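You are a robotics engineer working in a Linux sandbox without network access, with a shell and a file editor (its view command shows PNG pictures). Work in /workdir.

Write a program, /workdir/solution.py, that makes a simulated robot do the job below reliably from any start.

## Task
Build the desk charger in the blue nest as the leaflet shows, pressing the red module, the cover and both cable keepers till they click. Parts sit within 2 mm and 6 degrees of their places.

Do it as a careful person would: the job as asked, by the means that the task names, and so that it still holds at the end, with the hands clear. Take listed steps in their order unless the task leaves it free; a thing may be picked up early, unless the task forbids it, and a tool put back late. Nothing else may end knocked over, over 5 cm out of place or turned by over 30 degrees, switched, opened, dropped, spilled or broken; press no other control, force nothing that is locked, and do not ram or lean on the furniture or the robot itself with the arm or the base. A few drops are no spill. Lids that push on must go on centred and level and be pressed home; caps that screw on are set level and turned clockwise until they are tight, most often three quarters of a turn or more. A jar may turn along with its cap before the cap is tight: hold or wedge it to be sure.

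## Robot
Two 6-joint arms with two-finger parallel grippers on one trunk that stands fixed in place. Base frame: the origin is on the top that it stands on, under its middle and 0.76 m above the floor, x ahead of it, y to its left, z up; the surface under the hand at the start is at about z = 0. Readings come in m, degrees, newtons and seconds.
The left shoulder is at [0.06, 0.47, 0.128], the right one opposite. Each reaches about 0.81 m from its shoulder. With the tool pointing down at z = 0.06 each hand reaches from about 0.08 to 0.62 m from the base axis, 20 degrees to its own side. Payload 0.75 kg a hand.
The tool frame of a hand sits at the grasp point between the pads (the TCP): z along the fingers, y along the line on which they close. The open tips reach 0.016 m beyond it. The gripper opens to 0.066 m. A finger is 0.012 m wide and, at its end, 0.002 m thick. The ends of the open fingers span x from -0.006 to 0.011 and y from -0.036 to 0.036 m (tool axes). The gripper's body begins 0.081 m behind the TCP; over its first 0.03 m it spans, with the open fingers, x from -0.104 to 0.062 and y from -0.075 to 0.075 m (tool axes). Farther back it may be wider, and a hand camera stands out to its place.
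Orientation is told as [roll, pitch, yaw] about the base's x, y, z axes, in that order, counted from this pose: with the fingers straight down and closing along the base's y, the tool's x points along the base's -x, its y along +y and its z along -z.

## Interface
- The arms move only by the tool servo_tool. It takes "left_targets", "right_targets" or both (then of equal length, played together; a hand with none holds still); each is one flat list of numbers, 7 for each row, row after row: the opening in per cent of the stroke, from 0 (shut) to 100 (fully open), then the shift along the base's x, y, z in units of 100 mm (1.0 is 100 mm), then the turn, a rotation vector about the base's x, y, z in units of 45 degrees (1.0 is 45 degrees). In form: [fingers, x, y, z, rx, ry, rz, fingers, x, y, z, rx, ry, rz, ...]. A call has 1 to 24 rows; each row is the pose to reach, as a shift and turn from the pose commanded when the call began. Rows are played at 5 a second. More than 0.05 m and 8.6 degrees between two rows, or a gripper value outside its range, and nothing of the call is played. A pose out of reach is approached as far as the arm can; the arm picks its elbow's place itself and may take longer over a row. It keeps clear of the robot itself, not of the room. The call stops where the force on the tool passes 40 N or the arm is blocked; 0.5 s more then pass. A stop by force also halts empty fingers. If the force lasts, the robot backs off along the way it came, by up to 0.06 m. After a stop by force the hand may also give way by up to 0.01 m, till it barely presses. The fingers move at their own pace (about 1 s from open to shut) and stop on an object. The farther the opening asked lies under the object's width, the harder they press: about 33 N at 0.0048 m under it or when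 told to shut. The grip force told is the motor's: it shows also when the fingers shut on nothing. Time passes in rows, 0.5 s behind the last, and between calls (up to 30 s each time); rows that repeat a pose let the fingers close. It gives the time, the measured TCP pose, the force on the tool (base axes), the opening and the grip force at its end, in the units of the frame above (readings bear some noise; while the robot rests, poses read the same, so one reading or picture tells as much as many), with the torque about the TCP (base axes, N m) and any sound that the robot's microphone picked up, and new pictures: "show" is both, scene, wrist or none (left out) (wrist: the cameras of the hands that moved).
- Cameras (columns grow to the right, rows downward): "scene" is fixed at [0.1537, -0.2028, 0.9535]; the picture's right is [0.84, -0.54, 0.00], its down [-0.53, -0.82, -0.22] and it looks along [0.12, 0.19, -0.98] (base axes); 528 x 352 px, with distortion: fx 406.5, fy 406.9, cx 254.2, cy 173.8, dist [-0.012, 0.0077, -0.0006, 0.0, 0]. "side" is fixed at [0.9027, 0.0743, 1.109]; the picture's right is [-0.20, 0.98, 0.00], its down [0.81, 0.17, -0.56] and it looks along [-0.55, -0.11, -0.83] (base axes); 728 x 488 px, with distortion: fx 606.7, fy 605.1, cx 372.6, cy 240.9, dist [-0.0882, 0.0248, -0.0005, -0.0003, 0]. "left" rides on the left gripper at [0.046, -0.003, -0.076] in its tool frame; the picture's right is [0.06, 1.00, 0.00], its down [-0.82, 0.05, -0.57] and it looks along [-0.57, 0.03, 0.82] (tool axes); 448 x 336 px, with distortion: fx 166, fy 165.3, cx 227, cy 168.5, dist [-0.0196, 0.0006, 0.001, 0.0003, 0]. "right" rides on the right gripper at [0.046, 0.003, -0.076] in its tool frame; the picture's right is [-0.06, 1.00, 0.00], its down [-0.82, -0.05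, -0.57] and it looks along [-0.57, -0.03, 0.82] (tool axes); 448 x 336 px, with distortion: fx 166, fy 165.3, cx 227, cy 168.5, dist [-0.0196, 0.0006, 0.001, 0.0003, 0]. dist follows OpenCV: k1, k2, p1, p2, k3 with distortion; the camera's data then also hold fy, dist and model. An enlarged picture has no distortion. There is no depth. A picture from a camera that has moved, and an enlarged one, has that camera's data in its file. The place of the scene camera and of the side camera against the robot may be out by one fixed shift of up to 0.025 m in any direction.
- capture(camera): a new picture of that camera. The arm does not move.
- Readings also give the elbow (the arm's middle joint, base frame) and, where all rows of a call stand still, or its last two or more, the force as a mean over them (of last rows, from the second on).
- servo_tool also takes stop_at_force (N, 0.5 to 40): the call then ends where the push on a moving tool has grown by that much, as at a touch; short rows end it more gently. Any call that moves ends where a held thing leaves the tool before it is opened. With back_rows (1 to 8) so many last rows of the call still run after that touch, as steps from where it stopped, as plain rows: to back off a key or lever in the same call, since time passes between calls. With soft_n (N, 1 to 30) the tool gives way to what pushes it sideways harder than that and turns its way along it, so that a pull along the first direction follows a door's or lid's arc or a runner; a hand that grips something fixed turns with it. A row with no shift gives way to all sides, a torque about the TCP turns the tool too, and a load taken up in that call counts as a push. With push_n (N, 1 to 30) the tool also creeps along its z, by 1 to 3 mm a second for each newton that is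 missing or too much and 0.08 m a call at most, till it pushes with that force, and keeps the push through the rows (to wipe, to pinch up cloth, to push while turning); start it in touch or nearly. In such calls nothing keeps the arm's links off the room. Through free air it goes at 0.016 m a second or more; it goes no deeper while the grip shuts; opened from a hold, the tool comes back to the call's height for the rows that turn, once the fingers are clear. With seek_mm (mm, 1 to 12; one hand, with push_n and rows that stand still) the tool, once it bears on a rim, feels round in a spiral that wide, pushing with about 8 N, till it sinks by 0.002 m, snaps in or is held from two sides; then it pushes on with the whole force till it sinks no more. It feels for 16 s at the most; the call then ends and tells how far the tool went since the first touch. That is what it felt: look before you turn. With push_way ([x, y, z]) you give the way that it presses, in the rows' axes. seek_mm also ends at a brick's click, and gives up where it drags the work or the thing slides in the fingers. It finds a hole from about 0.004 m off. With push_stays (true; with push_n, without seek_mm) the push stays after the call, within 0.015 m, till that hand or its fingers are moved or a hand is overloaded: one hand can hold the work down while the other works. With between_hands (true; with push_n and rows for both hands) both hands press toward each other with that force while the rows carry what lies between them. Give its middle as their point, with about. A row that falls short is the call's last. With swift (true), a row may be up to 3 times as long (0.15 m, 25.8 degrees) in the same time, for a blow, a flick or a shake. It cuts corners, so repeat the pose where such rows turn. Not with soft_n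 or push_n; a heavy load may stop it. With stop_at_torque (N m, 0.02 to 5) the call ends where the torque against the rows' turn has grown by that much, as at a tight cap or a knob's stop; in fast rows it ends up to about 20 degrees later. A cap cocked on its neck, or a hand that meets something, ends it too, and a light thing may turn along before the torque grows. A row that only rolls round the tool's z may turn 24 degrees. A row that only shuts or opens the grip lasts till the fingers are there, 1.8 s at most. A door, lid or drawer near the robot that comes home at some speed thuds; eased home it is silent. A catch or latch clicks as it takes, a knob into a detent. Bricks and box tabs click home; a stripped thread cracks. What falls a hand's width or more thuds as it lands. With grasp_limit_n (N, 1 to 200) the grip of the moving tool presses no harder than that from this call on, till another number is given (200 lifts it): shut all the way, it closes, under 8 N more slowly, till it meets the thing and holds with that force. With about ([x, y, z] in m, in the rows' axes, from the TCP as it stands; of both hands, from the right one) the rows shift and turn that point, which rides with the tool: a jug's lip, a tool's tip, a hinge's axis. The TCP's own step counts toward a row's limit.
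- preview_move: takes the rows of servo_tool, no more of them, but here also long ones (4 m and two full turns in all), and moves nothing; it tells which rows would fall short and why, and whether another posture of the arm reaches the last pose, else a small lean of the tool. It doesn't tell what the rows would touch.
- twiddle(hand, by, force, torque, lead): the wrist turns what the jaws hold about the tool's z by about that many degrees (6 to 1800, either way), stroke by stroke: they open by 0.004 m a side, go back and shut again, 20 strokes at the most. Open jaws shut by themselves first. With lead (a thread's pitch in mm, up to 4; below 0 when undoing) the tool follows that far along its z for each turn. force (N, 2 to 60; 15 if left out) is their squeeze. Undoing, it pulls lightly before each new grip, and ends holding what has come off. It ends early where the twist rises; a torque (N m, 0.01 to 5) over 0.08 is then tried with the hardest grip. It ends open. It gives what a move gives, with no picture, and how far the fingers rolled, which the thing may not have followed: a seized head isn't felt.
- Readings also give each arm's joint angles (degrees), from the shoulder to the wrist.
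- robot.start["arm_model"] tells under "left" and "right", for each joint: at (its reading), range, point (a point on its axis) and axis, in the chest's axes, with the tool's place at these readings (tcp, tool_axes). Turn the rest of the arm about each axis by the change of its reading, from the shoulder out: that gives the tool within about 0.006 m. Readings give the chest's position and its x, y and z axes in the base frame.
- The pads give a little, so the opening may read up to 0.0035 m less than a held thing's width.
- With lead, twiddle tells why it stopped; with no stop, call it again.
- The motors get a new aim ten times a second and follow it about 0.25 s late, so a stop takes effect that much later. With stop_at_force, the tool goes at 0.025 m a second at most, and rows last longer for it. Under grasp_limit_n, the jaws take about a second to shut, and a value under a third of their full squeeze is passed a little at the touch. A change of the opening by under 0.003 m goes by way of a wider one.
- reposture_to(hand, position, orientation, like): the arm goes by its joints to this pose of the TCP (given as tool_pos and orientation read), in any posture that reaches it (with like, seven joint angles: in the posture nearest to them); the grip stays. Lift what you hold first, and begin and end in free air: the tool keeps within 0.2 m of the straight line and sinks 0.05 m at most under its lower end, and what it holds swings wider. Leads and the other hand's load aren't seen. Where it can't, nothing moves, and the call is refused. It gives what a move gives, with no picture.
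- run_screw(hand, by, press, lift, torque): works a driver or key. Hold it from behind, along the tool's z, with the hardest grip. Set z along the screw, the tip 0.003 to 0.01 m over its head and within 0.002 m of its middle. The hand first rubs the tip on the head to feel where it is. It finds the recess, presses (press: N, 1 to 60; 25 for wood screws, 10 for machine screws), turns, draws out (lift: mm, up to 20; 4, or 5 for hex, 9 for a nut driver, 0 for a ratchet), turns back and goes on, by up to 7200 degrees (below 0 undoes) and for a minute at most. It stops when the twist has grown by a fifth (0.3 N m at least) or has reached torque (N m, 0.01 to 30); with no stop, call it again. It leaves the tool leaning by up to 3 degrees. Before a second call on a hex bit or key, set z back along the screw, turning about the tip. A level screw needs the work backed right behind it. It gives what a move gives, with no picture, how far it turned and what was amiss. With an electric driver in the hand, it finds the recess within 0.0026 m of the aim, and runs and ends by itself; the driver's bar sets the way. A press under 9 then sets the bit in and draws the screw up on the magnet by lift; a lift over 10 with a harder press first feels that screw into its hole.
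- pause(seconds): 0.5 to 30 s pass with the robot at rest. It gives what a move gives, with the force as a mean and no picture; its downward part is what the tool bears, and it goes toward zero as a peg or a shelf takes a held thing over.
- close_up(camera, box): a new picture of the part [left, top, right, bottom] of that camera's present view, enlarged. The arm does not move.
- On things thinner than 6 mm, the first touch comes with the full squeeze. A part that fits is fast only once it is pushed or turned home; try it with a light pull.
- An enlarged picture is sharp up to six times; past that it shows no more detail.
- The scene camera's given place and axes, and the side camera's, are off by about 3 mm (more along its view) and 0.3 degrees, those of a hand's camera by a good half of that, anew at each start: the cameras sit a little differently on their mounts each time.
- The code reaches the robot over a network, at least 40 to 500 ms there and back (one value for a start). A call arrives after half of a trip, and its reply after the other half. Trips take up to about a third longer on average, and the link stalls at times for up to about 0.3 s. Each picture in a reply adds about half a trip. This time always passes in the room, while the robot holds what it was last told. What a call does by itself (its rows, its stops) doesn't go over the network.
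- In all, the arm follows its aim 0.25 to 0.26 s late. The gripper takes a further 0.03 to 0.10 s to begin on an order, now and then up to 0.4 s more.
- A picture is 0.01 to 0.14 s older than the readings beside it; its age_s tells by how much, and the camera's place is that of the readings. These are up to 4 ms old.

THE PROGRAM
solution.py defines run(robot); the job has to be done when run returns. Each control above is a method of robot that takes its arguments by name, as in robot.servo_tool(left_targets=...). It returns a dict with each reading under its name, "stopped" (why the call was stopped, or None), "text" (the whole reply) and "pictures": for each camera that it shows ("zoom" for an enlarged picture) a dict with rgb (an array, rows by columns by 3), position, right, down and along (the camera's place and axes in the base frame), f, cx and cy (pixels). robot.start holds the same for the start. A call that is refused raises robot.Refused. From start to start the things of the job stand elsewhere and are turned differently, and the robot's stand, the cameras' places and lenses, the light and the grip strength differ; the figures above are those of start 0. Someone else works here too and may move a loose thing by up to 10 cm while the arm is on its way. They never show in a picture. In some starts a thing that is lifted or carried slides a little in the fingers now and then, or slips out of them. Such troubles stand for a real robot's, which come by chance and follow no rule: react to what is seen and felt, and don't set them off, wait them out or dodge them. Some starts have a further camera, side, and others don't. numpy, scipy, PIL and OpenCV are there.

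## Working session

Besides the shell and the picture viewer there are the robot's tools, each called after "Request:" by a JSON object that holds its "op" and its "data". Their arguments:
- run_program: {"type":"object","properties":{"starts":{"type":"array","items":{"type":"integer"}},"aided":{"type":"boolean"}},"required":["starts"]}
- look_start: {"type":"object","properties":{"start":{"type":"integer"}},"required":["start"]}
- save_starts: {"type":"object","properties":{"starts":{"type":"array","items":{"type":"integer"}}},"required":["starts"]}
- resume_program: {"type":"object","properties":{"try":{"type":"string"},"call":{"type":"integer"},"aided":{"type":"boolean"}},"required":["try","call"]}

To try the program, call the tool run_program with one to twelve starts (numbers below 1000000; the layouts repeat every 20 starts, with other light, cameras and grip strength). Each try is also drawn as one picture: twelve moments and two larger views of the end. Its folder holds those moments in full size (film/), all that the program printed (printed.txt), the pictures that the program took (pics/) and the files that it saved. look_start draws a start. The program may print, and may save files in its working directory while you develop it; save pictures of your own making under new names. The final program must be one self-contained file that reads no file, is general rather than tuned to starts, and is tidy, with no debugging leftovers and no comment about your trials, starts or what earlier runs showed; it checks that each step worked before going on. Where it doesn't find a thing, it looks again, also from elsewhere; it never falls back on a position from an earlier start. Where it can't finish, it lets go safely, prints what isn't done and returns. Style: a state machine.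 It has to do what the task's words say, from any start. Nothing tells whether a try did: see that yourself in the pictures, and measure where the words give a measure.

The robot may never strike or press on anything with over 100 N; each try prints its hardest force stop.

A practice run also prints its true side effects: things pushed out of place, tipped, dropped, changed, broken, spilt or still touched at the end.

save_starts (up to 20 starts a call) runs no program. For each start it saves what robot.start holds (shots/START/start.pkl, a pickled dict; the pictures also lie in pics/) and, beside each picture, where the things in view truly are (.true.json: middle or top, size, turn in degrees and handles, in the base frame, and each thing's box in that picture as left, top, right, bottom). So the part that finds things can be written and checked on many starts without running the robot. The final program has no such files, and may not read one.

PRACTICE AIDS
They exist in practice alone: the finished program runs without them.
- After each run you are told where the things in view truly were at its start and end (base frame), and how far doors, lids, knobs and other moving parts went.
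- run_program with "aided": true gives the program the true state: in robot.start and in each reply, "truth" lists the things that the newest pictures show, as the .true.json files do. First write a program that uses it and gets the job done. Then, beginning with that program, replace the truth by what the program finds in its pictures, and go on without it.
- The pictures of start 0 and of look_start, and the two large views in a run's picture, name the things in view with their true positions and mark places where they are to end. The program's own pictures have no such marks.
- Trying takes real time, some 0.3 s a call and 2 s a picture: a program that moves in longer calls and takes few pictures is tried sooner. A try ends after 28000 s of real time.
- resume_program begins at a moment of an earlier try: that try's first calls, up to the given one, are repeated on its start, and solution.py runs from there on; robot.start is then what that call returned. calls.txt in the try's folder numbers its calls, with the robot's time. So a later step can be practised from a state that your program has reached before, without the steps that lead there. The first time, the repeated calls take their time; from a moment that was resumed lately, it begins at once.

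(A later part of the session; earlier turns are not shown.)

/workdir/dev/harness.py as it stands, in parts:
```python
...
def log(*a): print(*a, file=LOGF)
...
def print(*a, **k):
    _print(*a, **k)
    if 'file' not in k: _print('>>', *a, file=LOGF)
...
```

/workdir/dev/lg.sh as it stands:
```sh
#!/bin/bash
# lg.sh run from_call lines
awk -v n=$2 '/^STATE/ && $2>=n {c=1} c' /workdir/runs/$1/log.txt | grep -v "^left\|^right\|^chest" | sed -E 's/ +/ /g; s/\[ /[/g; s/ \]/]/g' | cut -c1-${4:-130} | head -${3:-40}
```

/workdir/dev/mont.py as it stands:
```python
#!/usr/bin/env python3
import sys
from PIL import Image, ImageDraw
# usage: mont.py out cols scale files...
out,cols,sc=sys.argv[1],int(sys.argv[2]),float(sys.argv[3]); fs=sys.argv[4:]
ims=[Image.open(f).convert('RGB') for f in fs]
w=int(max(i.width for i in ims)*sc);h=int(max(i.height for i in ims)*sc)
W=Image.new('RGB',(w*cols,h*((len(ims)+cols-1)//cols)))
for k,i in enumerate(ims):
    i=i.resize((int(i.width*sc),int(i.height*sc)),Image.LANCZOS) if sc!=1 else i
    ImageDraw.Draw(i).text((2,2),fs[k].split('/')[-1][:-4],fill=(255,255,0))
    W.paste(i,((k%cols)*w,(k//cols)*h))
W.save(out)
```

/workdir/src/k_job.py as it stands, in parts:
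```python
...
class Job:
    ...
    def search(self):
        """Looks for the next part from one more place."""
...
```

View /tmp/m.png

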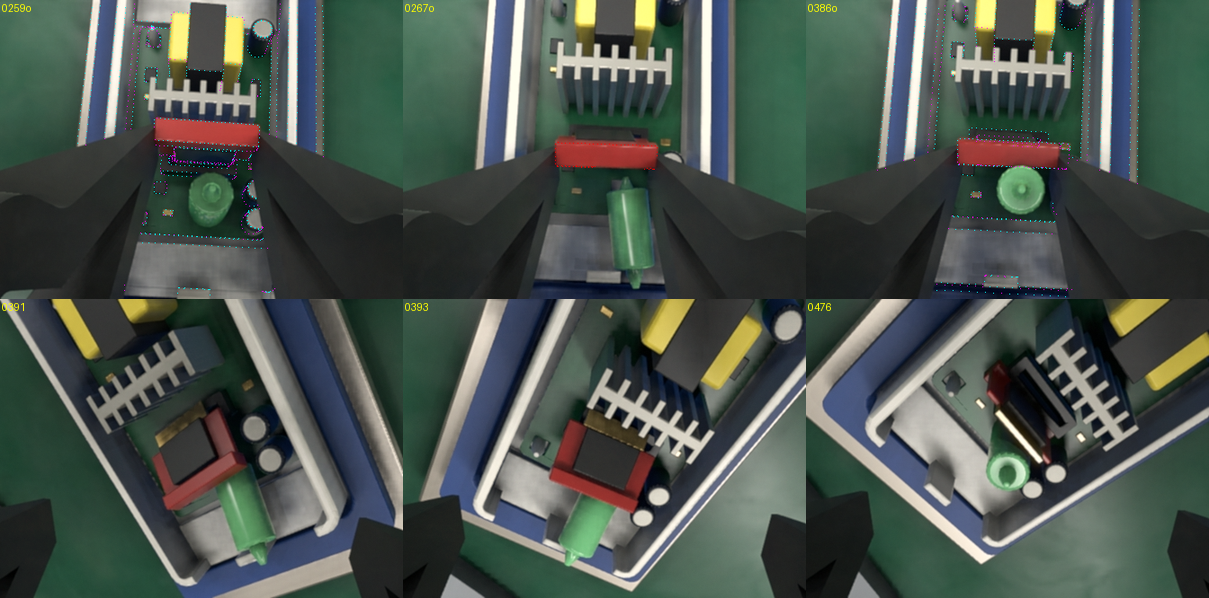

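```bash
cd /workdir; cat src/f_arm.py; cat dev/harness.py
```

```text
# ---------------------------------------------------------------- the arms

TIP = np.array([2.9, 0.0, 16.0])  # the middle between the fingertips, in the tool frame


class Trouble(Exception):
    """Something did not go as planned."""


class Link:
    """The robot's controls, and a count of the clicks that it has heard."""

    def __init__(self, robot):
        self.robot, self.start, self.clicks = robot, robot.start, 0

    def __call__(self, control, **arguments):
        try:
            reply = getattr(self.robot, control)(**arguments)
        except self.robot.Refused as refusal:
            raise Trouble(f'the robot refused a call ({refusal})') from refusal
        self.clicks += any(sound in str(reply.get('heard')) for sound in ('snap', 'click'))
        return reply


class Arm:
    """One arm: its kinematics, what is known of its errors, and its moves.

    The joints are the heading, the upper arm's lean, the elbow's bend, and the wrist's roll,
    pitch and roll. Goals are true poses of the tool.
    """

    UPPER, FORE, HAND, STROKE = 305.94, 300.0, 199.7, 66.0
    LOW, HIGH = np.array([-155, -84, 19, -120, 15, -167]), np.array([155, 77, 158, 120, 120, 167])
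    # The error of the readings: a fixed part for each joint, two sags, and a part that changes with posture.
    SPREAD = np.array([0.8, 0.8, 0.6, 3.0, 1.2, 3.0, 0.3, 0.3, 0.03, 0.04, 0.05, 0.1, 0.1, 0.12])
    PASSING = slice(8, 14)
    STIFFNESS = np.array([0.75, 4.6, 3.9, 0.4, 1.0, 0.2])  # N m per degree

    def __init__(self, robot, side):
        self.robot, self.side, self.sign = robot, side, 1 if side == 'right' else -1
        self.shoulder = np.array([60.0, -470.0 * self.sign, 128.1])
        self.error, self.slot, self.calibrated = np.zeros(14), None, False
        self.droop, self.friction = np.zeros(6), np.array([0.27, 0.7, 0.3, 0.1, 0.22, 0.27])
        self.take(robot.start)
        self.command, self.adrift, self.opening, self.noted = self.reading, True, self.STROKE, self.joints
        picture = robot.start['pictures'][side]
        self.mount = inv(self.reading) @ camera_pose(picture)
        self.camera = Camera(side, picture, self.mount, self)

    def forward(self, q):
        q = np.moveaxis(np.asarray(q, float), -1, 0)
        waist = spin(Z, q[0])
        upper, fore = waist @ spin(Y, q[1]), waist @ spin(Y, q[1] + q[2])
        R = fore @ spin(Z, q[3]) @ spin(Y, q[4]) @ spin(Z, q[5])
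        return pose(R, self.shoulder + upper[..., 2] * self.UPPER + fore[..., 2] * self.FORE + R[..., 2] * self.HAND)

    def inverse(self, T):
        x, y, z = np.moveaxis(T[..., :3, 3] - T[..., :3, 2] * self.HAND - self.shoulder, -1, 0)
        bend = np.arccos(np.clip((x * x + y * y + z * z - self.UPPER ** 2 - self.FORE ** 2) / (2 * self.UPPER * self.FORE), -1, 1))
        lean = np.arctan2(np.hypot(x, y), z) - np.arctan2(self.FORE * np.sin(bend), self.UPPER + self.FORE * np.cos(bend))
        heading, lean, bend = np.degrees([np.arctan2(y, x), lean, bend])
        M = np.swapaxes(spin(Z, heading) @ spin(Y, lean + bend), -1, -2) @ T[..., :3, :3]
        wrist = np.arctan2(M[..., 1, 2], M[..., 0, 2]), np.arccos(np.clip(M[..., 2, 2], -1, 1)), np.arctan2(M[..., 2, 1], -M[..., 2, 0])
        return np.stack([heading, lean, bend, *np.degrees(wrist)], -1)

    @staticmethod
    def loads(q):
        """How hard the arm's weight pulls on the shoulder and on the elbow, about 1 at full stretch."""
        upper, fore = np.sin(np.radians(q[..., 1])), np.sin(np.radians(q[..., 1] + q[..., 2]))
        return 0.65 * upper + 0.45 * fore, fore

    def terms(self, q):
        """The matrix that turns the error's parts into errors of the joints."""
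        B = np.zeros(q.shape + (14,))
        B[..., :6] = B[..., self.PASSING] = np.eye(6)
        B[..., 1, 6], B[..., 2, 7] = self.loads(q)
        return B

    def true_pose(self, q):
        return self.forward(q + self.terms(q) @ self.error)

    @property
    def pose(self):
        return self.true_pose(self.joints)

    def aim(self, T):
        """The joint readings at which the tool truly has this pose."""
        q = self.inverse(T)
        return q - self.terms(q) @ self.error

    def fingers(self):
        return [Thing(FINGERS[s], shift(0, s * self.width / 2, 0), self) for s in SIDES]

    def slope(self):
        """How the tool's pose depends on the error's parts."""
        q = self.joints + self.terms(self.joints) @ self.error
        here = self.forward(q)
        return np.array([gap(T, here) for T in self.forward(q + 0.01 * np.eye(6))]).T * 100 @ self.terms(q)

    def correct(self, step):
        self.error = self.error + step

    def strain(self, T):
        """A cost for coming near the joints' limits; infinite beyond them."""
        q = self.aim(T)
        room = np.minimum(q - self.LOW, self.HIGH - q)
        cost = (np.clip(1 - room / (10, 10, 22, 50, 12, 14), 0, 1) ** 2).sum(-1)
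        return np.where((room > 0).all(-1), cost, np.inf)

    def take(self, reply):
        def value(name):
            return np.array(reply[f'{self.side}_{name}'], float)

        self.note(pose(Rotation.from_euler('xyz', value('orientation'), degrees=True).as_matrix() @ DOWN, value('tool_pos') * 1000))
        self.width, self.posture = float(value('grip_width')) * 1000, value('joint angles')

    def note(self, reading):
        self.reading, self.joints = reading, self.inverse(reading)

    def offset(self, q):
        """By how much the command has to exceed the joint readings for the arm to stay there."""
        shoulder, elbow = self.loads(q)
        return self.droop + np.multiply.outer(shoulder, (0, -1.3, 0, 0, 0, 0)) + np.multiply.outer(elbow, (0, 0, -0.6, 0, 0, 0))

    def play(self, commands, **options):
        """Runs through commanded poses. Returns why it was stopped, or None."""
        for first in range(0, len(commands), 20):
            chunk = commands[first:first + 20]
            rows = [np.r_[100 * self.opening / self.STROKE, gap(T, self.command) / (100, 100, 100, 45, 45, 45)] for T in chunk]
            reply = self.robot('servo_tool', **{f'{self.side}_targets': np.ravel(rows).tolist()}, **options)
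            self.take(reply)
            self.command = chunk[-1]
            if reply['stopped']:
                self.command, self.adrift = self.reading, True
                return reply['stopped']
        return None

    def levers(self):
        """The levers, in m, by which the joints push the fingertips down."""
        heights = (self.forward(self.joints + np.vstack([np.zeros(6), np.eye(6)])) @ np.r_[TIP, 1])[:, 2]
        return np.degrees(heights[0] - heights[1:]) / 1000

    def follow(self, way, free=True, force=0):
        """Moves through joint readings, leading each joint by its friction, and learns from where it ends.

        free: nothing is to be touched. force: how hard the tool bears down meanwhile.
        """
        way = np.array(way)
        sense = np.clip(np.diff(way, axis=0, prepend=[self.joints]) / 0.02, -1, 1)
        if force:
            sense[:, 1] = 1
        leading = way + sense * self.friction
        aims = np.vstack([leading, leading[-1], way[-1]]) + self.offset(np.vstack([way, way[-1], way[-1]]))
        aims += force * self.levers() / self.STIFFNESS
        commands, last = [], self.inverse(self.command)
        for q in aims:
            for count in itertools.count(1):
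                poses = self.forward(np.linspace(last, q, count + 1))
                if all(np.linalg.norm(A[:3, 3] - B[:3, 3]) < 42 and angle(A @ inv(B)) < 8 for A, B in zip(poses, poses[1:])):
                    break
            commands += list(poses[1:])
            last = q
        if self.play(commands) and free:
            raise Trouble(f'the {self.side} hand was stopped on its way')
        miss, height = way[-1] - self.joints, self.pose[2, 3]
        self.adrift |= free and np.abs(miss).max() > 1.5
        if free and not self.adrift and (height > 60 or height < self.true_pose(way[-1])[2, 3] + 4):
            miss = np.clip(miss, -0.5, 0.5)
            self.droop += 0.25 * miss
            self.friction = np.clip(self.friction + 0.08 * miss * sense[-1], 0.03, 1.2)

    def glide(self, goal, stride=8.0, free=True):
        """Moves the tool along a straight line, stride mm in each row."""
        start = self.pose
        step = gap(goal, start)
        count = int(max(np.linalg.norm(step[:3]) / stride, np.linalg.norm(step[3:]) / 5)) + 1
        self.follow(self.aim(np.array([nudged(start, step * k / count) for k in range(1, count + 1)])), free)

    def settle(self, goal, tolerance, tries=4):
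        """Nudges the tool till it is within the tolerances along the base's axes."""
        for _ in range(tries):
            if (np.abs(gap(goal, self.pose)[:3]) < tolerance).all():
                return
            self.glide(goal)

    def bear_down(self, force):
        """Pushes straight down; the arm has to be in touch, or nearly."""
        levers = self.levers()
        lead = force * levers / self.STIFFNESS + self.friction * np.clip(levers / 0.05, -1, 1)
        aims = np.linspace(self.inverse(self.command), self.joints + self.offset(self.joints) + lead, 5)[1:]
        return self.play(list(self.forward(aims)) + [self.forward(aims[-1])])

    def grip(self, opening, **options):
        self.opening = float(np.clip(opening, 0, self.STROKE))
        self.play([self.command] * 3, **options)

    def anchor(self):
        """Makes the commanded pose a known one again; the hand has to be in free air."""
        T = self.forward(self.joints + self.offset(self.joints))
        orientation = Rotation.from_matrix(T[:3, :3] @ DOWN).as_euler('xyz', degrees=True)
        self.take(self.robot('reposture_to', hand=self.side, position=(T[:3, 3] / 1000).tolist(),
                             orientation=orientation.tolist(), like=self.posture.tolist()))
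        self.command, self.adrift = T, False

    def folded(self, heading):
        """The joints with the hand drawn in, this far round from straight ahead towards the other arm."""
        R = rot(Z * heading * self.sign)
        return self.inverse(pose(R @ DOWN, R @ (200, 0, 0) + self.shoulder * (1, 1, 0) + (0, 0, 200)))


# ================= development harness (not part of the final program)
import pickle, os, sys, time, io, json, traceback
from PIL import Image
np.set_printoptions(precision=2, suppress=True, linewidth=200)

LOGF = open('log.txt', 'w', buffering=1)
def log(*a): print(*a, file=LOGF)
_print = print
def print(*a, **k):
    _print(*a, **k)
    if 'file' not in k: _print('>>', *a, file=LOGF)
KINDS = {k: v for k, v in globals().items() if isinstance(v, Kind)}; KINDS.update(FP=FINGERS[1], FM=FINGERS[-1])
KNAME = {id(v): k for k, v in KINDS.items()}
def nm(t): return KNAME.get(id(t.kind), 'cam')
class Counted:
    def __init__(s, r): s.r, s.n, s.start, s.Refused, s.truth, s.pics, s.clock = r, 0, r.start, r.Refused, {}, 0, 0; s.see(r.start)
    def see(s, rep):
        s.clock = rep.get('clock', s.clock); s.last = rep
        names = {t['name'] for t in rep.get('truth', [])}
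        for n in names: s.truth[n] = [t for t in rep['truth'] if t['name'] == n]
    def __getattr__(s, k):
        f = getattr(s.r, k)
        def g(**kw):
            rep = f(**kw); s.n += 1; s.see(rep)
            if rep.get('stopped'): log('   STOPPED', s.n, rep['stopped'])
            snd = {k: v for k, v in rep.items() if 'sound' in k or 'hear' in k}
            if snd: log('   SOUND', s.n, snd)
            return rep
        return g
def overlay(view, thing, T, ok):
    if not hasattr(view, 'im'): return
    c = Contour(view, thing.kind.model, T, 1500)
    if len(c.index) > 5:
        c.lay(T); c.search(4)
        for p, v in zip(c.pixels, c.support()):
            x, y = int(round(p[0])), int(round(p[1]))
            if 0 <= x < view.im.shape[1] and 0 <= y < view.im.shape[0]: view.im[y, x] = ((0, 255, 255) if v > 0.35 else (255, 0, 255)) if ok else (255, 0, 0)
    Image.fromarray(view.im).save(view.name + 'o.png')
def wrap(cls, name):
    def deco(f):
        old = getattr(cls, name)
        def new(*a, **k): return f(old, *a, **k)
        new.__name__ = name
        setattr(cls, name, new)
    return deco
os.makedirs('v', exist_ok=True)
@wrap(Camera, 'close_up')
def _(old, cam, *a):
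    p = old(cam, *a); ROBOT.pic = p; return p
@wrap(Bench, 'picture')
def _(old, b, point, field):
    v = old(b, point, field); v.name = 'v/%04d' % ROBOT.n; v.im = np.clip(ROBOT.pic['rgb'], 0, 255).astype(np.uint8); Image.fromarray(v.im).save(v.name + '.png')
    with open(v.name + '.pkl', 'wb') as f:
        pickle.dump(dict(f=v.f, centre=v.centre, camera=v.camera, tool=b.arm.pose, width=b.arm.width, side=b.arm.side, q=b.arm.joints,
                         things=[(nm(t), t.pose, bool(t.holder), t in b.fitted.values()) for t in [b.tray, b.nest] + b.parts], truth=ROBOT.last.get('truth')), f)
    return v
SEEN = []
@wrap(Belief, 'sight')
def _(old, *a, **k):
    r = old(*a, **k); SEEN.append(r); return r
@wrap(Belief, 'surprise')
def _(old, *a):
    r = old(*a); Belief.last = r; return r
@wrap(Bench, 'track')
def _(old, b, view, thing, *a, **k):
    SEEN.clear(); Belief.last = -1
    before = thing.pose
    ok = old(b, view, thing, *a, **k)
    T = max(SEEN, key=lambda r: r[1])[0]
    log('   track', getattr(view, 'name', 'v/top')[2:], nm(thing), 'OK' if ok else 'NO', 'sup', np.array([r[1] for r in SEEN]), 'inn', gap(T, before), 'z %.1f' % Belief.last)
    overlay(view, thing, T, ok)
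    return ok
@wrap(Bench, 'adopt')
def _(old, b, thing, views, seen):
    old(b, thing, views, seen); T = thing.pose; overlay(views[-1], thing, seen[-1].T, True)
    log('   adopt', views[-1].name[2:], nm(thing), thing.middle, 'yaw %.1f tilt %.1f' % (yaw_of(T), tilt_of(T)), 'sup', np.array([s.support for s in seen]), 'z', np.array([apply(s.T, thing.kind.model.middle)[2] for s in seen]))
@wrap(Arm, 'take')
def _(old, arm, reply):
    old(arm, reply); arm.force = np.array(reply[arm.side + '_ft_force'], float)
@wrap(Arm, 'anchor')
def _(old, arm):
    T = arm.reading; old(arm); log('   anchor', ROBOT.n, arm.side, gap(arm.reading, T))
@wrap(Arm, 'follow')
def _(old, arm, way, free=True, *a, **k):
    q0 = arm.joints; r = old(arm, way, free, *a, **k)
    log('     mv', ROBOT.n, arm.side[0], 'free' if free else 'cont', 'to', arm.pose[:3, 3], 'miss', gap(arm.pose, arm.true_pose(np.array(way[-1])))[:3], 'F', arm.force, 'w %.1f' % arm.width)
    if not r: MOVES.write(json.dumps([arm.side, list(q0), list(way[-1]), list(arm.joints), list(arm.inverse(arm.command)), list(arm.friction), len(way), free, list(arm.force), list(ROBOT.last[arm.side + '_ft_torque'])]) + '\n')
    return r
MOVES = open('moves.txt', 'w', buffering=1)
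Job_misfit = Job.misfit
@wrap(Job, 'misfit')
def _(old, job, *a):
    r = old(job, *a); log('   misfit', r); return r
@wrap(Job, 'choose')
def _(old, job):
    r = old(job); p = job.plan
    if r.__name__ != 'pick': return r
    log('   plan %.2f' % p.cost, p.arm.side, 'w', p.width, 'final' if p.final else 'stage', 'lean %.0f/%.0f' % (180 - tilt_of(job.part.pose @ p.grip), 180 - tilt_of(p.goal @ p.grip)), 'tip', apply(p.grip, TIP), 'goal', p.goal[:3, 3])
    return r
@wrap(Camera, 'panorama')
def _(old, cam, *a):
    v = old(cam, *a); ROBOT.pano = 'v/%04d' % ROBOT.n; Image.fromarray(np.clip(v.picture['rgb'], 0, 255).astype(np.uint8)).save(ROBOT.pano + 'p.jpg', quality=92); return v
@wrap(Bench, 'enter')
def _(old, b, part, T, cam):
    old(b, part, T, cam); log('   enter', nm(part), part.middle.round(0), 'yaw %.0f tilt %.0f' % (yaw_of(T), tilt_of(T)))
@wrap(Bench, 'lose')
def _(old, b, part):
    old(b, part); log('   lose', nm(part), part.middle.round(0))
@wrap(Bench, 'find_nest')
def _(old, b, *a):
    T = b.nest.pose; old(b, *a); log('   nest', b.nest.middle, 'moved', gap(b.nest.pose, T))
@wrap(Arm, 'bear_down')
def _(old, arm, f):
    r = old(arm, f); log('   bear', f, arm.pose[:3, 3], 'F', arm.force); return r
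def run(robot):
    global ROBOT
    ROBOT = Counted(robot)
    t0 = time.time()
    def spy(name):
        old = getattr(Job, name)
        def new(job):
            log('STATE', ROBOT.n, job.step.name, name, 't=%.0f real=%.0f' % (ROBOT.clock, time.time() - t0))
            if len(job.bench.fitted) >= CONFIG.get('until', 99) or time.time() - t0 > CONFIG.get('limit', 3000): return None
            return old(job)
        new.__name__ = name
        setattr(Job, name, new)
    for name in STATES: spy(name)
    for k in sorted(map(int, str(CONFIG.get('skip', '')).replace('_', ' ').split()), reverse=True): del STEPS[k]
    job = Job(ROBOT)
    try: job.run()
    except Exception as e: log(traceback.format_exc()); print('CRASH', repr(e)[:150])
    print('END done', len(job.bench.fitted), 'calls', ROBOT.n, 't=%.0f real=%.0f cpu=%.0f' % (ROBOT.clock, time.time() - t0, time.process_time()))
STATES = 'survey find choose pick carry put_down align insert press check accept recover review finish give_up search inspect'.split()
```

```bash
cd /workdir; cat > dev/ins.py <<'EOF'
import sys,re,glob,numpy as np
pat,name=sys.argv[1],sys.argv[2]
def vec(s): return np.array([float(x) for x in s.split()])
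for f in sorted(glob.glob(f'runs/{pat}/log.txt')):
    lean=None; cur=None; out=[]
    for l in open(f):
        if 'plan' in l and 'final' in l: lean=re.search(r'lean \d+/(\d+)',l).group(1)
        if l.startswith('STATE'):
            if cur is not None: out.append(cur)
            cur=None
            if f' {name} insert' in l or (name=='keeper' and 'keeper insert' in l): cur=f'L{lean} '; first=True; last=None
            elif name in l and ' press ' in l: out.append('PRESS')
        elif cur is not None:
            m=re.search(r'misfit \[(.*?)\]',l)
            if m: cur+='(%.1f %.1f %.1f) '%tuple(vec(m.group(1))[:3])
            m=re.search(r'mv .* to \[(.*?)\]',l)
            if m:
                last=vec(m.group(1))
            m=re.search(r'bear (\d+) \[(.*?)\]',l)
            if m:
                p=vec(m.group(2)); cur+='b%s[%.1f %.1f] '%(m.group(1),np.linalg.norm((p-last)[:2]),(p-last)[2]); last=p
            if 'SOUND' in l: cur+='SNAP '
            if l.startswith('>>'): cur+='TROUBLE '
    if out: print(f.split('/')[1][:3],f.split('start')[1].split('/')[0],' | '.join(out)[:int(sys.argv[3]) if len(sys.argv)>3 else 260])
EOF
python dev/ins.py '02[3-7]*' 'red module'
```

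```text
023 101 L60 (-1.5 0.6 4.2)  | L60 (-1.8 0.1 4.3)  | L60 (-1.5 0.6 4.3) (-5.4 0.7 4.2)  | L60 (-2.1 -0.0 5.0)  | L60 (-3.3 0.5 4.9)  | L60 (-2.3 -0.3 5.2) (3.1 -0.4 4.5)  | L60 (-2.0 0.7 5.5)  | L60 (-2.2 -1.0 5.1)  | L60 (-2.1 0.4 5.3) (0.7 0.2 4.9)  | L60 (0.5 -0.5 -
023 103 L0 SNAP (-0.3 0.7 -0.3) 
023 105 L45 (-0.5 -1.6 2.8) b4[0.7 -0.2] b9[0.3 -0.1] b15[0.4 -0.1] (0.1 -0.3 1.1)  | PRESS
023 108 L45 (0.2 0.7 -1.6) b4[3.7 -7.0] b9[0.2 -1.5] b15[0.9 -0.6] (1.6 2.1 -9.7)  | L30 (-0.7 1.6 2.6) SNAP b4[0.9 -1.1] 
027 200 L45 SNAP (0.5 -0.8 1.1) 
027 203 L0 (0.2 -1.4 3.7)  | L0 (-0.5 1.5 3.1) SNAP 
027 204 L45 (0.0 -2.2 2.8) b4[0.4 -0.2] b9[1.8 -1.3] b15[5.8 -5.2] TROUBLE  | L45 (0.0 -1.8 3.1) b4[0.3 -0.3] b9[2.3 -1.9] b15[5.5 -4.8] (8.8 -0.4 -4.7) 
027 207 L15 (-0.3 0.2 0.3) SNAP 
027 208 L45 (0.5 1.2 1.8) SNAP 
027 210 L45 (-1.4 1.2 3.6)  | L45 (-0.2 -0.4 0.5) SNAP 
027 212 L45 (0.1 0.2 1.4) SNAP b4[0.2 -1.2] 
027 213 L45 SNAP (0.9 0.4 -0.4) 
027 214 L45 SNAP (0.4 0.5 -1.1) 
027 216 L45 SNAP (0.0 0.1 0.1) 
027 218 L45 (0.1 -0.2 0.5) SNAP b4[0.4 -1.4] 
```

```bash
cd /workdir; python dev/ins.py '02[67]*' 'keeper' 200; echo;  python dev/ins.py '027*' 'top cover' 330
```

```text
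026 141 L0 SNAP (0.4 -0.8 0.6)  | L0 SNAP (-0.5 0.3 0.6) 
026 143 L1 (0.5 -2.8 2.3)  | L1 SNAP (-0.6 -0.5 -0.1)  | L0 SNAP (-0.1 -0.5 0.3) 
026 144 L15 SNAP (-0.4 -0.5 0.9)  | L1 (-0.1 -6.6 2.0)  | L1 SNAP (0.5 -0.6 0.3) 
026 145 L1 SNAP (0.8 -1.2 0.6)  | L15 SNAP (-0.2 -1.1 1.4) 
026 147 L15 (-0.0 0.3 2.9)  | L15 (0.2 -1.0 2.0)  | L15 (1.4 0.2 2.9) (2.1 0.6 2.6)  | L15 SNAP (-0.6 -0.6 2.4)  | L0 SNAP (0.7 0.0 1.0) 
026 149 L0 SNAP (-0.2 -0.2 1.0)  | L0 SNAP (-0.4 -0.5 1.1) 
026 153 L15 SNAP (1.1 0.6 0.8) 
027 200 L0 SNAP (0.3 -0.1 1.0)  | L15 SNAP (0.1 -0.3 1.2) 
027 203 L0 SNAP (-0.3 -0.1 0.3)  | L1 (-0.0 -0.5 1.1) SNAP 
027 207 L15 SNAP (0.1 1.9 0.6)  | L0 SNAP (-0.4 1.2 0.4) 
027 208 L2 SNAP (-0.7 0.4 -0.2)  | L1 SNAP (0.9 -0.0 1.0) 
027 210 L1 SNAP (0.0 0.2 0.5)  | L2 SNAP (0.1 -0.2 0.2) 
027 212 L1 (-0.3 -0.3 1.3) SNAP  | L0 SNAP (0.8 0.1 1.1) 
027 213 L15 SNAP (-0.7 -0.9 1.2)  | L0 SNAP (-0.8 0.4 0.9) 
027 214 L30 SNAP (-0.3 0.1 0.2)  | L0 (-0.5 -0.3 2.4)  | L0 SNAP (0.2 -0.2 0.8) 
027 216 L0 (0.5 -0.3 0.5) SNAP b4[0.9 -1.1]  | L1 SNAP (-0.8 -0.5 0.9) 
027 218 L0 SNAP (-0.2 0.9 0.8)  | L0 (-0.4 -0.4 1.3) SNAP 

027 200 L0 (-0.4 0.2 5.8) (-0.5 0.1 1.9) (-0.5 0.1 1.9) SNAP (-1.0 -0.6 -0.2) (-1.0 -0.6 -0.2) (-1.0 -0.6 -0.2) 
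027 203 L0 (-0.4 0.4 6.8) (-0.4 -1.3 6.4) (-0.4 -1.3 6.4) (-0.5 -1.0 6.3) (-0.5 -1.0 6.3) (-0.3 -1.1 6.3) (-0.3 -1.1 6.3) (-0.4 -0.5 6.2) (-0.4 -0.5 6.2) (-1.6 -0.6 6.7)  | L0 (0.0 -1.0 6.7) (0.6 -1.4 3.5) (0.6 -1.4 3.5) (-0.1 -0.7 3.2) (-0.1 -0.7 3.2) (-0.5 0.3 3.3) (-0.5 0.3 3.3) (0.0 0.1 3.2) (0.0 0.1 3.2) b4[0.0 0.0] b9[0.5 -0.3] b1
027 207 L0 (0.2 -0.7 6.3) (0.7 1.0 4.5) (0.7 1.0 4.5) (0.5 -0.1 1.2) (0.5 -0.1 1.2) SNAP (-0.2 0.1 -0.4) (-0.2 0.1 -0.4) (-0.2 0.1 -0.4) 
027 208 L0 (-0.4 -1.2 6.8) (0.5 -0.8 6.9) (0.5 -0.8 6.9) (0.6 0.2 2.2) (0.6 0.2 2.2) SNAP (1.2 -0.3 -0.3) (1.2 -0.3 -0.3) (1.2 -0.3 -0.3) 
027 210 L0 (-1.8 1.2 6.7) (-1.2 0.6 6.7) (-1.2 0.6 6.7) (1.1 -1.1 4.3) (1.1 -1.1 4.3) SNAP (1.3 -0.0 0.3) (1.3 -0.0 0.3) (1.3 -0.0 0.3) 
027 212 L15 (0.7 -0.2 5.0) (0.2 -1.4 2.5) (0.2 -1.4 2.5) SNAP (-0.4 -0.8 -1.2) (-0.4 -0.8 -1.2) (-0.4 -0.8 -1.2) 
027 213 L0 (-1.3 -0.6 6.3) (1.1 1.4 2.4) (1.1 1.4 2.4) SNAP (0.6 1.7 -0.6) (0.6 1.7 -0.6) (0.6 1.7 -0.6) 
027 214 L15 (-1.9 -0.3 6.4) (-2.2 0.8 6.2) (-2.2 0.8 6.2) (-0.3 0.2 1.1) (-0.3 0.2 1.1) SNAP (-0.3 -0.3 -1.2) (-0.3 -0.3 -1.2) (-0.3 -0.3 -1.2) 
027 216 L15 (0.4 0.2 6.3) (0.2 0.8 2.1) (0.2 0.8 2.1) SNAP (0.2 0.7 -0.4) (0.2 0.7 -0.4) (0.2 0.7 -0.4) 
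027 218 L0 (-0.0 -0.8 6.4) (1.0 -1.6 3.7) (1.0 -1.6 3.7) (0.1 -0.9 1.7) (0.1 -0.9 1.7) SNAP (0.2 -1.4 -0.8) (0.2 -1.4 -0.8) (0.2 -1.4 -0.8) 
```

```bash
cd /workdir; for f in runs/*/log.txt; do awk -v f=$f '/^STATE/{s=$0} /STOPPED/{print f, s, $0}' $f; done | sed -E 's/runs\///; s/\/log.txt//; s/ real=[0-9]+//; s/ +/ /g' | cut -c1-200 | tail -40; grep -h "^>>" runs/02[3-7]*/log.txt | grep -v "END\|built\|Not fitted" | sort | uniq -c | sort -rn | head -40
```

```text
015_start3 STATE 188 cooling block align t=325 STOPPED 191 stopped in row 7 (right hand): the force on the tool passed its limit at 55 N (the readings are from after the stop); the commanded pose is n
015_start3 STATE 192 cooling block insert t=329 STOPPED 193 stopped in row 12 (right hand): the force on the tool passed its limit at 41 N (the readings are from after the stop); the commanded pose is
015_start3 STATE 192 cooling block insert t=329 STOPPED 194 stopped in row 5 (right hand): the force on the tool passed its limit at 47 N (the readings are from after the stop); the commanded pose is 
015_start3 STATE 192 cooling block insert t=329 STOPPED 195 stopped in row 6 (right hand): the force on the tool passed its limit at 47 N (the readings are from after the stop); the commanded pose is 
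015_start3 STATE 192 cooling block insert t=329 STOPPED 196 stopped in row 7 (right hand): the force on the tool passed its limit at 44 N (the readings are from after the stop); the commanded pose is 
015_start3 STATE 192 cooling block insert t=329 STOPPED 198 stopped in row 11 (right hand): the force on the tool passed its limit at 40 N (the readings are from after the stop); the commanded pose is
015_start3 STATE 192 cooling block insert t=329 STOPPED 200 stopped in row 18 (right hand): the force on the tool passed its limit at 40 N (the readings are from after the stop); the commanded pose is
015_start3 STATE 192 cooling block insert t=329 STOPPED 201 stopped in row 7 (right hand): the force on the tool passed its limit at 41 N (the readings are from after the stop); the commanded pose is 
015_start3 STATE 192 cooling block insert t=329 STOPPED 202 stopped in row 6 (right hand): the force on the tool passed its limit at 42 N (the readings are from after the stop); the commanded pose is 
015_start3 STATE 192 cooling block insert t=329 STOPPED 203 stopped in row 7 (right hand): the force on the tool passed its limit at 42 N (the readings are from after the stop); the commanded pose is 
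015_start3 STATE 192 cooling block insert t=329 STOPPED 205 stopped in row 14 (right hand): the force on the tool passed its limit at 40 N (the readings are from after the stop); the commanded pose is
015_start3 STATE 192 cooling block insert t=329 STOPPED 207 stopped in row 18 (right hand): the force on the tool passed its limit at 40 N (the readings are from after the stop); the commanded pose is
015_start3 STATE 192 cooling block insert t=329 STOPPED 208 stopped in row 7 (right hand): the force on the tool passed its limit at 43 N (the readings are from after the stop); the commanded pose is 
015_start3 STATE 192 cooling block insert t=329 STOPPED 209 stopped in row 7 (right hand): the force on the tool passed its limit at 45 N (the readings are from after the stop); the commanded pose is 
015_start3 STATE 192 cooling block insert t=329 STOPPED 210 stopped in row 6 (right hand): the force on the tool passed its limit at 44 N (the readings are from after the stop); the commanded pose is 
015_start3 STATE 192 cooling block insert t=329 STOPPED 212 stopped in row 15 (right hand): the force on the tool passed its limit at 40 N (the readings are from after the stop); the commanded pose is
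015_start3 STATE 192 cooling block insert t=329 STOPPED 215 stopped in row 13 (right hand): the force on the tool passed its limit at 40 N (the readings are from after the stop); the commanded pose is
015_start3 STATE 192 cooling block insert t=329 STOPPED 216 stopped in row 6 (right hand): the force on the tool passed its limit at 42 N (the readings are from after the stop); the commanded pose is 
015_start3 STATE 192 cooling block insert t=329 STOPPED 217 stopped in row 6 (right hand): the force on the tool passed its limit at 43 N (the readings are from after the stop); the commanded pose is 
015_start3 STATE 192 cooling block insert t=329 STOPPED 218 stopped in row 6 (right hand): the force on the tool passed its limit at 40 N (the readings are from after the stop); the commanded pose is 
015_start3 STATE 192 cooling block insert t=329 STOPPED 220 stopped in row 14 (right hand): the force on the tool passed its limit at 40 N (the readings are from after the stop); the commanded pose is
016_start2 STATE 33 lower housing carry t=60 STOPPED 34 stopped in row 8 (left hand): the held thing left the tool; the commanded pose is now the measured one
016_start3 STATE 218 red module insert t=380 STOPPED 235 stopped in row 3 (right hand): it sank and bears again, or is held from two sides; the commanded pose is now the measured one
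017_start9 STATE 381 top cover insert t=742 STOPPED 406 stopped in row 14 (left hand): the force on the tool passed its limit at 40 N (the readings are from after the stop); the commanded pose is now 
019_start3 STATE 85 top cover insert t=146 STOPPED 86 stopped in row 3 (right hand): the held thing left the tool; the commanded pose is now the measured one
026_start143 STATE 371 top cover align t=830 STOPPED 383 stopped in row 3 (right hand): it sank and bears again, or is held from two sides; the commanded pose is now the measured one
026_start144 STATE 270 top cover carry t=522 STOPPED 271 stopped in row 8 (right hand): the held thing left the tool; the commanded pose is now the measured one
027_start213 STATE 519 top cover carry t=1018 STOPPED 521 stopped in row 8 (left hand): the held thing left the tool; the commanded pose is now the measured one
     22 >> main board: there is no way to take hold of it
     18 >> second cable keeper: something is in the way of the fingers
     10 >>  last):
      7 >> top cover: the fingers did not close on it as planned
      4 >> top cover: the work is not where it was
      4 >> top cover: something is in the way of the fingers
      4 >> top cover: it does not sit in its place
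      3 >> top cover: its place is not where it was
      3 >> lower housing: its place is not where it was
      3 >> light guide: it may have come loose
      3 >> cooling block: it does not go in
      2 >> top cover: it does not go in
      2 >> second cable keeper: the fingers did not close on it as planned
      2 >> red module: it is nowhere to be seen
      2 >> red module: it does not sit in its place
      2 >> cooling block: it may have come loose
      2 >> cooling block: it is nowhere to be seen
      2 >> cooling block: it is no longer where it was seen
      1 >> top cover: the right hand met something on its way
      1 >> top cover: the left hand was stopped on its way
      1 >> top cover: it is no longer where it was seen
      1 >> second cable keeper: it is no longer where it was seen
      1 >> red module: it may have come loose
      1 >> red module: it is not where it was let go
      1 >> red module: it is not in the fingers as it should be
      1 >> orange port block: it does not go in
      1 >> mains inlet: it may have come loose
      1 >> lower housing: something is in the way of the fingers
      1 >> cooling block: there is no way to take hold of it
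      1 >> cooling block: the fingers did not close on it as planned
      1 >> cooling block: its place is not where it was
      1 >> blue port block: it may have come loose
```

```bash
cd /workdir; bash dev/lg.sh 027_start213 508 95 140
```

```text
STATE 508 top cover choose t=1000 real=1490
 plan 0.23 left w 58 final lean 5/0 tip [0. -0. 8.5] goal [226.31 90.64 34.14]
STATE 508 top cover pick t=1000 real=1490
 mv 509 l free to [450.96 68.32 68.03] miss [1.45 1.62 1.47] F [-8. 9.3 -2.6] w 65.9
 track 0510 COVER OK sup [0.85 0.86] inn [-1.65 -0.21 -0.02 -0.08 4.59 -0.03] z 6.8
 mv 511 l free to [452.49 66.25 52.58] miss [1.45 -0.44 1.95] F [3.3 -3.7 -0.5] w 65.9
 mv 512 l free to [451.72 67.2 36.51] miss [-0.84 0.49 1.81] F [-5.9 7.3 -1.7] w 65.9
 mv 513 l free to [453.12 65.5 37.49] miss [0.56 -1.2 2.78] F [2.2 -2.3 0.5] w 65.9
 mv 514 l free to [452.12 66.7 35.93] miss [-0.45 -0. 1.23] F [-11.1 11.4 -0.9] w 65.9
 mv 515 l free to [452.82 66.2 36.02] miss [0.26 -0.51 1.31] F [-7.6 8.7 -0.4] w 65.9
 mv 517 l cont to [452.11 66.24 43.66] miss [-0.42 0.34 -4.35] F [-3. 3.4 -2.2] w 57.8
 mv 518 l free to [453.26 64.9 60.38] miss [1.15 -1.34 -5.29] F [5. -6.3 -1.4] w 57.8
 track 0519 COVER OK sup [0.82 0.82] inn [-1.24 0.53 -0.26 0.03 5.41 -0.05] z 3.7
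STATE 519 top cover carry t=1018 real=1509
 STOPPED 521 stopped in row 8 (left hand): the held thing left the tool; the commanded pose is now the measured one
>> top cover: the left hand was stopped on its way
STATE 521 top cover recover t=1026 real=1517
 mv 522 l cont to [229.34 85.92 131.24] miss [0.94 -2.81 8.21] F [1. -1.4 -0.3] w 0.1
STATE 522 top cover review t=1029 real=1519
 anchor 523 left [0.1 -0.4 0. -0.1 0. -0.]
 mv 524 l free to [-104.98 369.58 199.95] miss [0.79 -1.43 -1.41] F [-1.6 1.2 -0.8] w 0.1
 track top TRAY OK sup [0.69] inn [0.63 0.22 3.16 -0.33 0.34 -0.03] z 2.4
 nest [226.02 90.83 10.4] moved [-0.01 -0.04 0.01 -0. -0. -0.02]
 mv 536 l free to [232.96 83.92 179.53] miss [0.93 -0.48 3.31] F [-1.1 3.8 -2.2] w 66.2
 nest [226.01 90.83 10.42] moved [-0.01 -0. 0.02 -0. -0. -0.]
STATE 537 top cover inspect t=1045 real=1538
 mv 538 l free to [222.79 99.93 98.6] miss [-0.59 -1.75 0.86] F [-0.4 -1.6 -0.8] w 66.2
 track 0539 NEST NO sup [0.37 0.37] inn [0.26 0.11 -0.37 -0.16 -0.14 -0.11] z 1.0
>> top cover: the work is not where it was
STATE 539 top cover recover t=1049 real=1541
 mv 540 l cont to [220.95 102.35 126.38] miss [-2.17 1.2 -1.7] F [-0.1 1.2 -0.8] w 66.2
STATE 540 top cover review t=1052 real=1543
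 mv 541 l free to [-105.58 368.81 201.71] miss [0.29 -2.11 0.18] F [-3.4 -2.7 2.8] w 66.2
 track top TRAY OK sup [0.71] inn [0.42 0.15 1.49 -0.14 0.26 0.01] z 2.1
 nest [226.01 90.81 10.42] moved [-0.01 -0.02 0.01 -0. -0. -0.01]
 mv 553 l free to [230.67 82.91 174.48] miss [-1.36 -1.47 -1.76] F [-2.2 2.2 -1.4] w 66.2
 nest [226. 90.81 10.43] moved [-0.01 0. 0.01 -0. -0. -0.]
STATE 554 top cover inspect t=1067 real=1559
 mv 555 l free to [221.71 100.03 99.49] miss [-1.66 -1.64 1.73] F [-0.4 -4.5 0.8] w 66.2
 track 0556 NEST NO sup [0.37 0.37] inn [0.3 0.03 -0.09 -0.19 -0.36 -0.1] z 0.9
>> top cover: the work is not where it was
STATE 556 top cover recover t=1071 real=1563
 mv 557 l cont to [218.99 103.84 127.72] miss [-3.1 2.77 -1.35] F [-2. 0.7 -2.] w 66.2
STATE 557 top cover review t=1074 real=1564
 mv 558 l free to [-104.99 369.85 202.34] miss [0.9 -1.03 0.78] F [-3.6 -2.5 2.4] w 66.2
 track top TRAY OK sup [0.72] inn [0.29 0.13 1.37 -0.09 0.22 -0.] z 1.9
 nest [226. 90.79 10.44] moved [-0.01 -0.01 0.01 -0. -0. -0.01]
 mv 570 l free to [231.07 83.9 176.41] miss [-0.94 -0.47 0.15] F [-3.4 8.6 -4.7] w 66.2
 nest [226. 90.79 10.44] moved [0. -0. 0.01 -0. 0. -0.]
STATE 571 top cover inspect t=1089 real=1580
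 mv 572 l free to [221.65 101.03 98.58] miss [-1.72 -0.62 0.82] F [0. -0.2 0.1] w 66.2
 track 0573 NEST NO sup [0.37 0.37] inn [0.1 0.14 -0.21 -0.13 -0.22 -0.1] z 0.8
>> top cover: the work is not where it was
STATE 573 top cover recover t=1093 real=1584
 mv 574 l cont to [219.53 104.71 125.95] miss [-2.75 2.62 -2.39] F [-1.6 1.1 -1.2] w 66.2
STATE 574 top cover review t=1096 real=1586
 mv 575 l free to [-105.94 371.51 199.37] miss [-0. 0.57 -2.2] F [-2.1 -2.1 0.4] w 66.2
 track top TRAY OK sup [0.71] inn [0.19 0.12 1.35 -0.07 0.23 -0.01] z 1.9
 nest [226. 90.78 10.44] moved [-0. -0.01 0. -0. 0. -0.]
 mv 587 l free to [231.98 85.68 175.62] miss [-0.04 1.33 -0.65] F [-5.6 12.2 -4.9] w 66.2
 nest [226. 90.78 10.45] moved [-0. 0. 0. -0. -0. -0.]
STATE 588 top cover inspect t=1111 real=1603
 mv 589 l free to [221.86 100.7 97.96] miss [-1.51 -0.94 0.19] F [-0.9 -2.7 0.2] w 66.2
 track 0590 NEST NO sup [0.36 0.36] inn [0.3 0.14 -0.29 -0.17 -0.28 -0.11] z 0.9
>> top cover: the work is not where it was
STATE 590 top cover recover t=1115 real=1606
 mv 591 l cont to [220.83 103.27 126.33] miss [-1.47 1.37 -1.3] F [1.1 -3.7 -0.1] w 66.2
STATE 591 top cover review t=1118 real=1608
 mv 592 l free to [-105.06 369.85 200.96] miss [0.89 -1.02 -0.62] F [0.9 0.5 -2.3] w 66.2
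 track top TRAY OK sup [0.71] inn [0.13 0.11 1.29 -0.06 0.2 -0.01] z 1.7
 nest [226. 90.77 10.45] moved [0. -0.01 0. -0. 0. -0.]
 mv 604 l free to [229.09 83.97 176.51] miss [-2.93 -0.37 0.24] F [-4.8 12.6 -4.] w 66.2
 nest [226. 90.77 10.45] moved [0. -0. 0. -0. 0. 0.]
STATE 605 top cover inspect t=1133 real=1625
 mv 606 l free to [224.57 102.14 97.36] miss [1.2 0.52 -0.42] F [2.1 -3.8 1.] w 66.2
 track 0607 NEST OK sup [0.46 0.48] inn [0.32 -0.88 -0.49 0.2 0.5 -0.13] z 1.3
 track 0607 ORANGE_PORT OK sup [0.42 0.41] inn [-0.33 -1.44 -0.37 -0.74 -0.08 0.59] z 2.4
 misfit [0.11 0.16 -0.29 -0.18 0.52 -0.15]
 mv 609 l free to [235.86 87.85 94.39] miss [-1.61 1.31 -3.2] F [-1.3 4.7 -2.3] w 66.2
 track 0610 NEST OK sup [0.72 0.72] inn [0.11 -0.29 0.3 0.03 -0.15 -0.05] z 0.9
 track 0610 HOUSING OK sup [0.91] inn [0.33 -0.2 -0.66 -0.01 0.26 -0.02] z 3.4
 mv 612 l free to [214.27 89.56 99.01] miss [0.48 -1.26 1.42] F [1.7 -6.2 0.1] w 66.2
 track 0613 NEST OK sup [0.59 0.6] inn [0.04 -0.22 -0.13 0.35 -0.46 -0.05] z 1.6
 track 0613 HOUSING NO sup [0.33] inn [0.11 -0.3 0.16 -0.04 -1.35 0.14] z -1.0
 track 0613 HOUSING OK sup [0.33 0.37] inn [-1.37 -1.75 0.32 1.79 -1.05 0.7] z 4.3
 misfit [-0.33 -0.39 0.41 -0.2 0.09 0.03]
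STATE 613 top cover find t=1152 real=1642
 mv 614 l free to [200.23 87.1 149.79] miss [-1.19 0.35 -1.84] F [0. -6. 0.1] w 66.2
 mv 616 l free to [229.98 118.36 152.92] miss [0.26 0.35 1.3] F [-0.1 0.2 0.6] w 66.2
 lose COVER [229. 91. 56.]
STATE 617 top cover search t=1161 real=1654
 mv 618 l free to [-106.14 370.19 204.51] miss [-0.28 -0.77 2.99] F [-3.2 -0.4 1.9] w 66.2
 track top TRAY OK sup [0.71] inn [0.1 0.13 1.12 -0.07 0.19 -0.01] z 1.6
 nest [225.96 90.79 10.45] moved [-0. -0. 0. -0. -0. -0.]
 enter COVER [450. 192. 22.] yaw -87 tilt 18
```

```bash
cd /workdir; bash dev/lg.sh 027_start213 617 42 140; ls runs/027_start213/v | grep -E "^05[23]|^061" | tr '\n' ' '; python dev/mont.py /tmp/m.png 3 0.9 runs/027_start213/v/0519o.png runs/027_start213/v/0539o.png runs/027_start213/v/0610o.png  runs/027_start213/v/0535p.jpg 2>&1 | tail -1
```

```text
STATE 617 top cover search t=1161 real=1654
 mv 618 l free to [-106.14 370.19 204.51] miss [-0.28 -0.77 2.99] F [-3.2 -0.4 1.9] w 66.2
 track top TRAY OK sup [0.71] inn [0.1 0.13 1.12 -0.07 0.19 -0.01] z 1.6
 nest [225.96 90.79 10.45] moved [-0. -0. 0. -0. -0. -0.]
 enter COVER [450. 192. 22.] yaw -87 tilt 18
STATE 629 top cover find t=1168 real=1671
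 mv 631 l free to [437.37 219.93 115.3] miss [0.81 4.09 -2.33] F [0.8 1.4 -1.3] w 66.2
 mv 633 l free to [476.14 200.52 118.39] miss [0.38 0.25 0.76] F [3. -0.7 -0.1] w 66.2
 mv 636 l free to [440.09 177.66 112.23] miss [-1.65 -1.9 -1.3] F [1.2 0.2 -0.9] w 66.2
 lose COVER [450. 192. 22.]
STATE 637 top cover search t=1197 real=1694
 mv 639 l free to [-106.47 370.4 202.67] miss [-0.59 -0.56 1.17] F [-5.9 -2. 4.9] w 66.2
 track top TRAY OK sup [0.71] inn [0.06 0.12 1.12 -0.06 0.2 -0.01] z 1.6
 nest [225.96 90.79 10.46] moved [0. -0. 0. -0. -0. -0.]
 enter COVER [485. -194. 8.] yaw -105 tilt 8
STATE 650 top cover find t=1206 real=1712
 mv 652 r free to [467.63 -217.49 103.] miss [-3.58 0.21 -1.29] F [-4.2 -1.6 -1.5] w 66.0
 mv 654 r free to [508.32 -200.3 104.18] miss [-0.23 0.53 0.76] F [-8.7 -4.5 -3.] w 66.0
 mv 657 r free to [463.23 -172.61 103.45] miss [1.37 1.17 0.04] F [-0.8 -0.8 -2.3] w 66.0
 lose COVER [485. -194. 8.]
STATE 658 top cover search t=1236 real=1737
 enter COVER [226. 91. 25.] yaw 0 tilt 0
STATE 658 top cover find t=1236 real=1737
 mv 660 r free to [-113.91 -378.21 201.26] miss [-2.7 2.15 0.99] F [-2.2 1.6 3.6] w 66.0
 mv 661 l free to [220.63 118.51 117.1] miss [0.39 1.87 -3.7] F [0. 0.4 -2.9] w 66.2
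 mv 663 l free to [248.25 86.86 145.15] miss [0.65 1.16 0.91] F [-3.2 4.9 -2.1] w 66.2
 adopt 0664 COVER [220.69 91.45 48.27] yaw 89.0 tilt 6.5 sup [0.79 0.75] z [48.74 48.21]
 misfit [0.84 5.6 5.13 -6.26 -1.07 0.29]
STATE 664 top cover choose t=1256 real=1752
 plan 0.07 left w 58 final lean 7/0 tip [0. -0. 4.] goal [226.32 90.46 34.16]
STATE 664 top cover pick t=1256 real=1752
 mv 665 l free to [213.42 86.63 91.14] miss [-2.38 -1.83 0.19] F [0.4 -3.1 -1.8] w 66.2
 track 0666 COVER OK sup [0.84 0.83] inn [0.11 0.54 1.55 0.67 -1.27 -0.06] z 3.7
 mv 667 l free to [216.85 89.98 76.19] miss [-0.47 1.37 0.31] F [0.3 1.3 -1.] w 66.2
 mv 668 l free to [219.1 87.72 60.74] miss [-0.1 -0.85 0.75] F [-0.2 -0.9 -1.1] w 66.2
 mv 669 l free to [219.9 87.31 60.52] miss [0.7 -1.25 0.53] F [0.9 -1.4 -0.3] w 66.2
 mv 670 l free to [218.81 89.51 59.56] miss [-0.38 0.94 -0.43] F [-0.9 3.1 -1.2] w 66.2
 mv 672 l cont to [218.52 89.87 71.83] miss [-0.7 0.85 -0.06] F [-1.3 7.3 -2.3] w 56.9
 mv 673 l free to [218.31 89.98 93.79] miss [-0.21 0.1 -0.03] F [0.2 2. -2.6] w 56.9
 track 0674 COVER OK sup [0.81 0.81] inn [0.07 -1.78 -0.46 -0.57 -0.74 -0.22] z 3.5
STATE 674 top cover carry t=1274 real=1768
 mv 675 l free to [226.85 90.72 88.29] miss [0.44 1.27 1.42] F [-2.3 5.6 -2.] w 56.9
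0535p.jpg 0537.pkl 0537.png 0539.pkl 0539.png 0539o.png 0610.pkl 0610.png 0610o.png 0613.pkl 0613.png 0613o.png 0615.pkl 0615.png 0617.pkl 0617.png 
```

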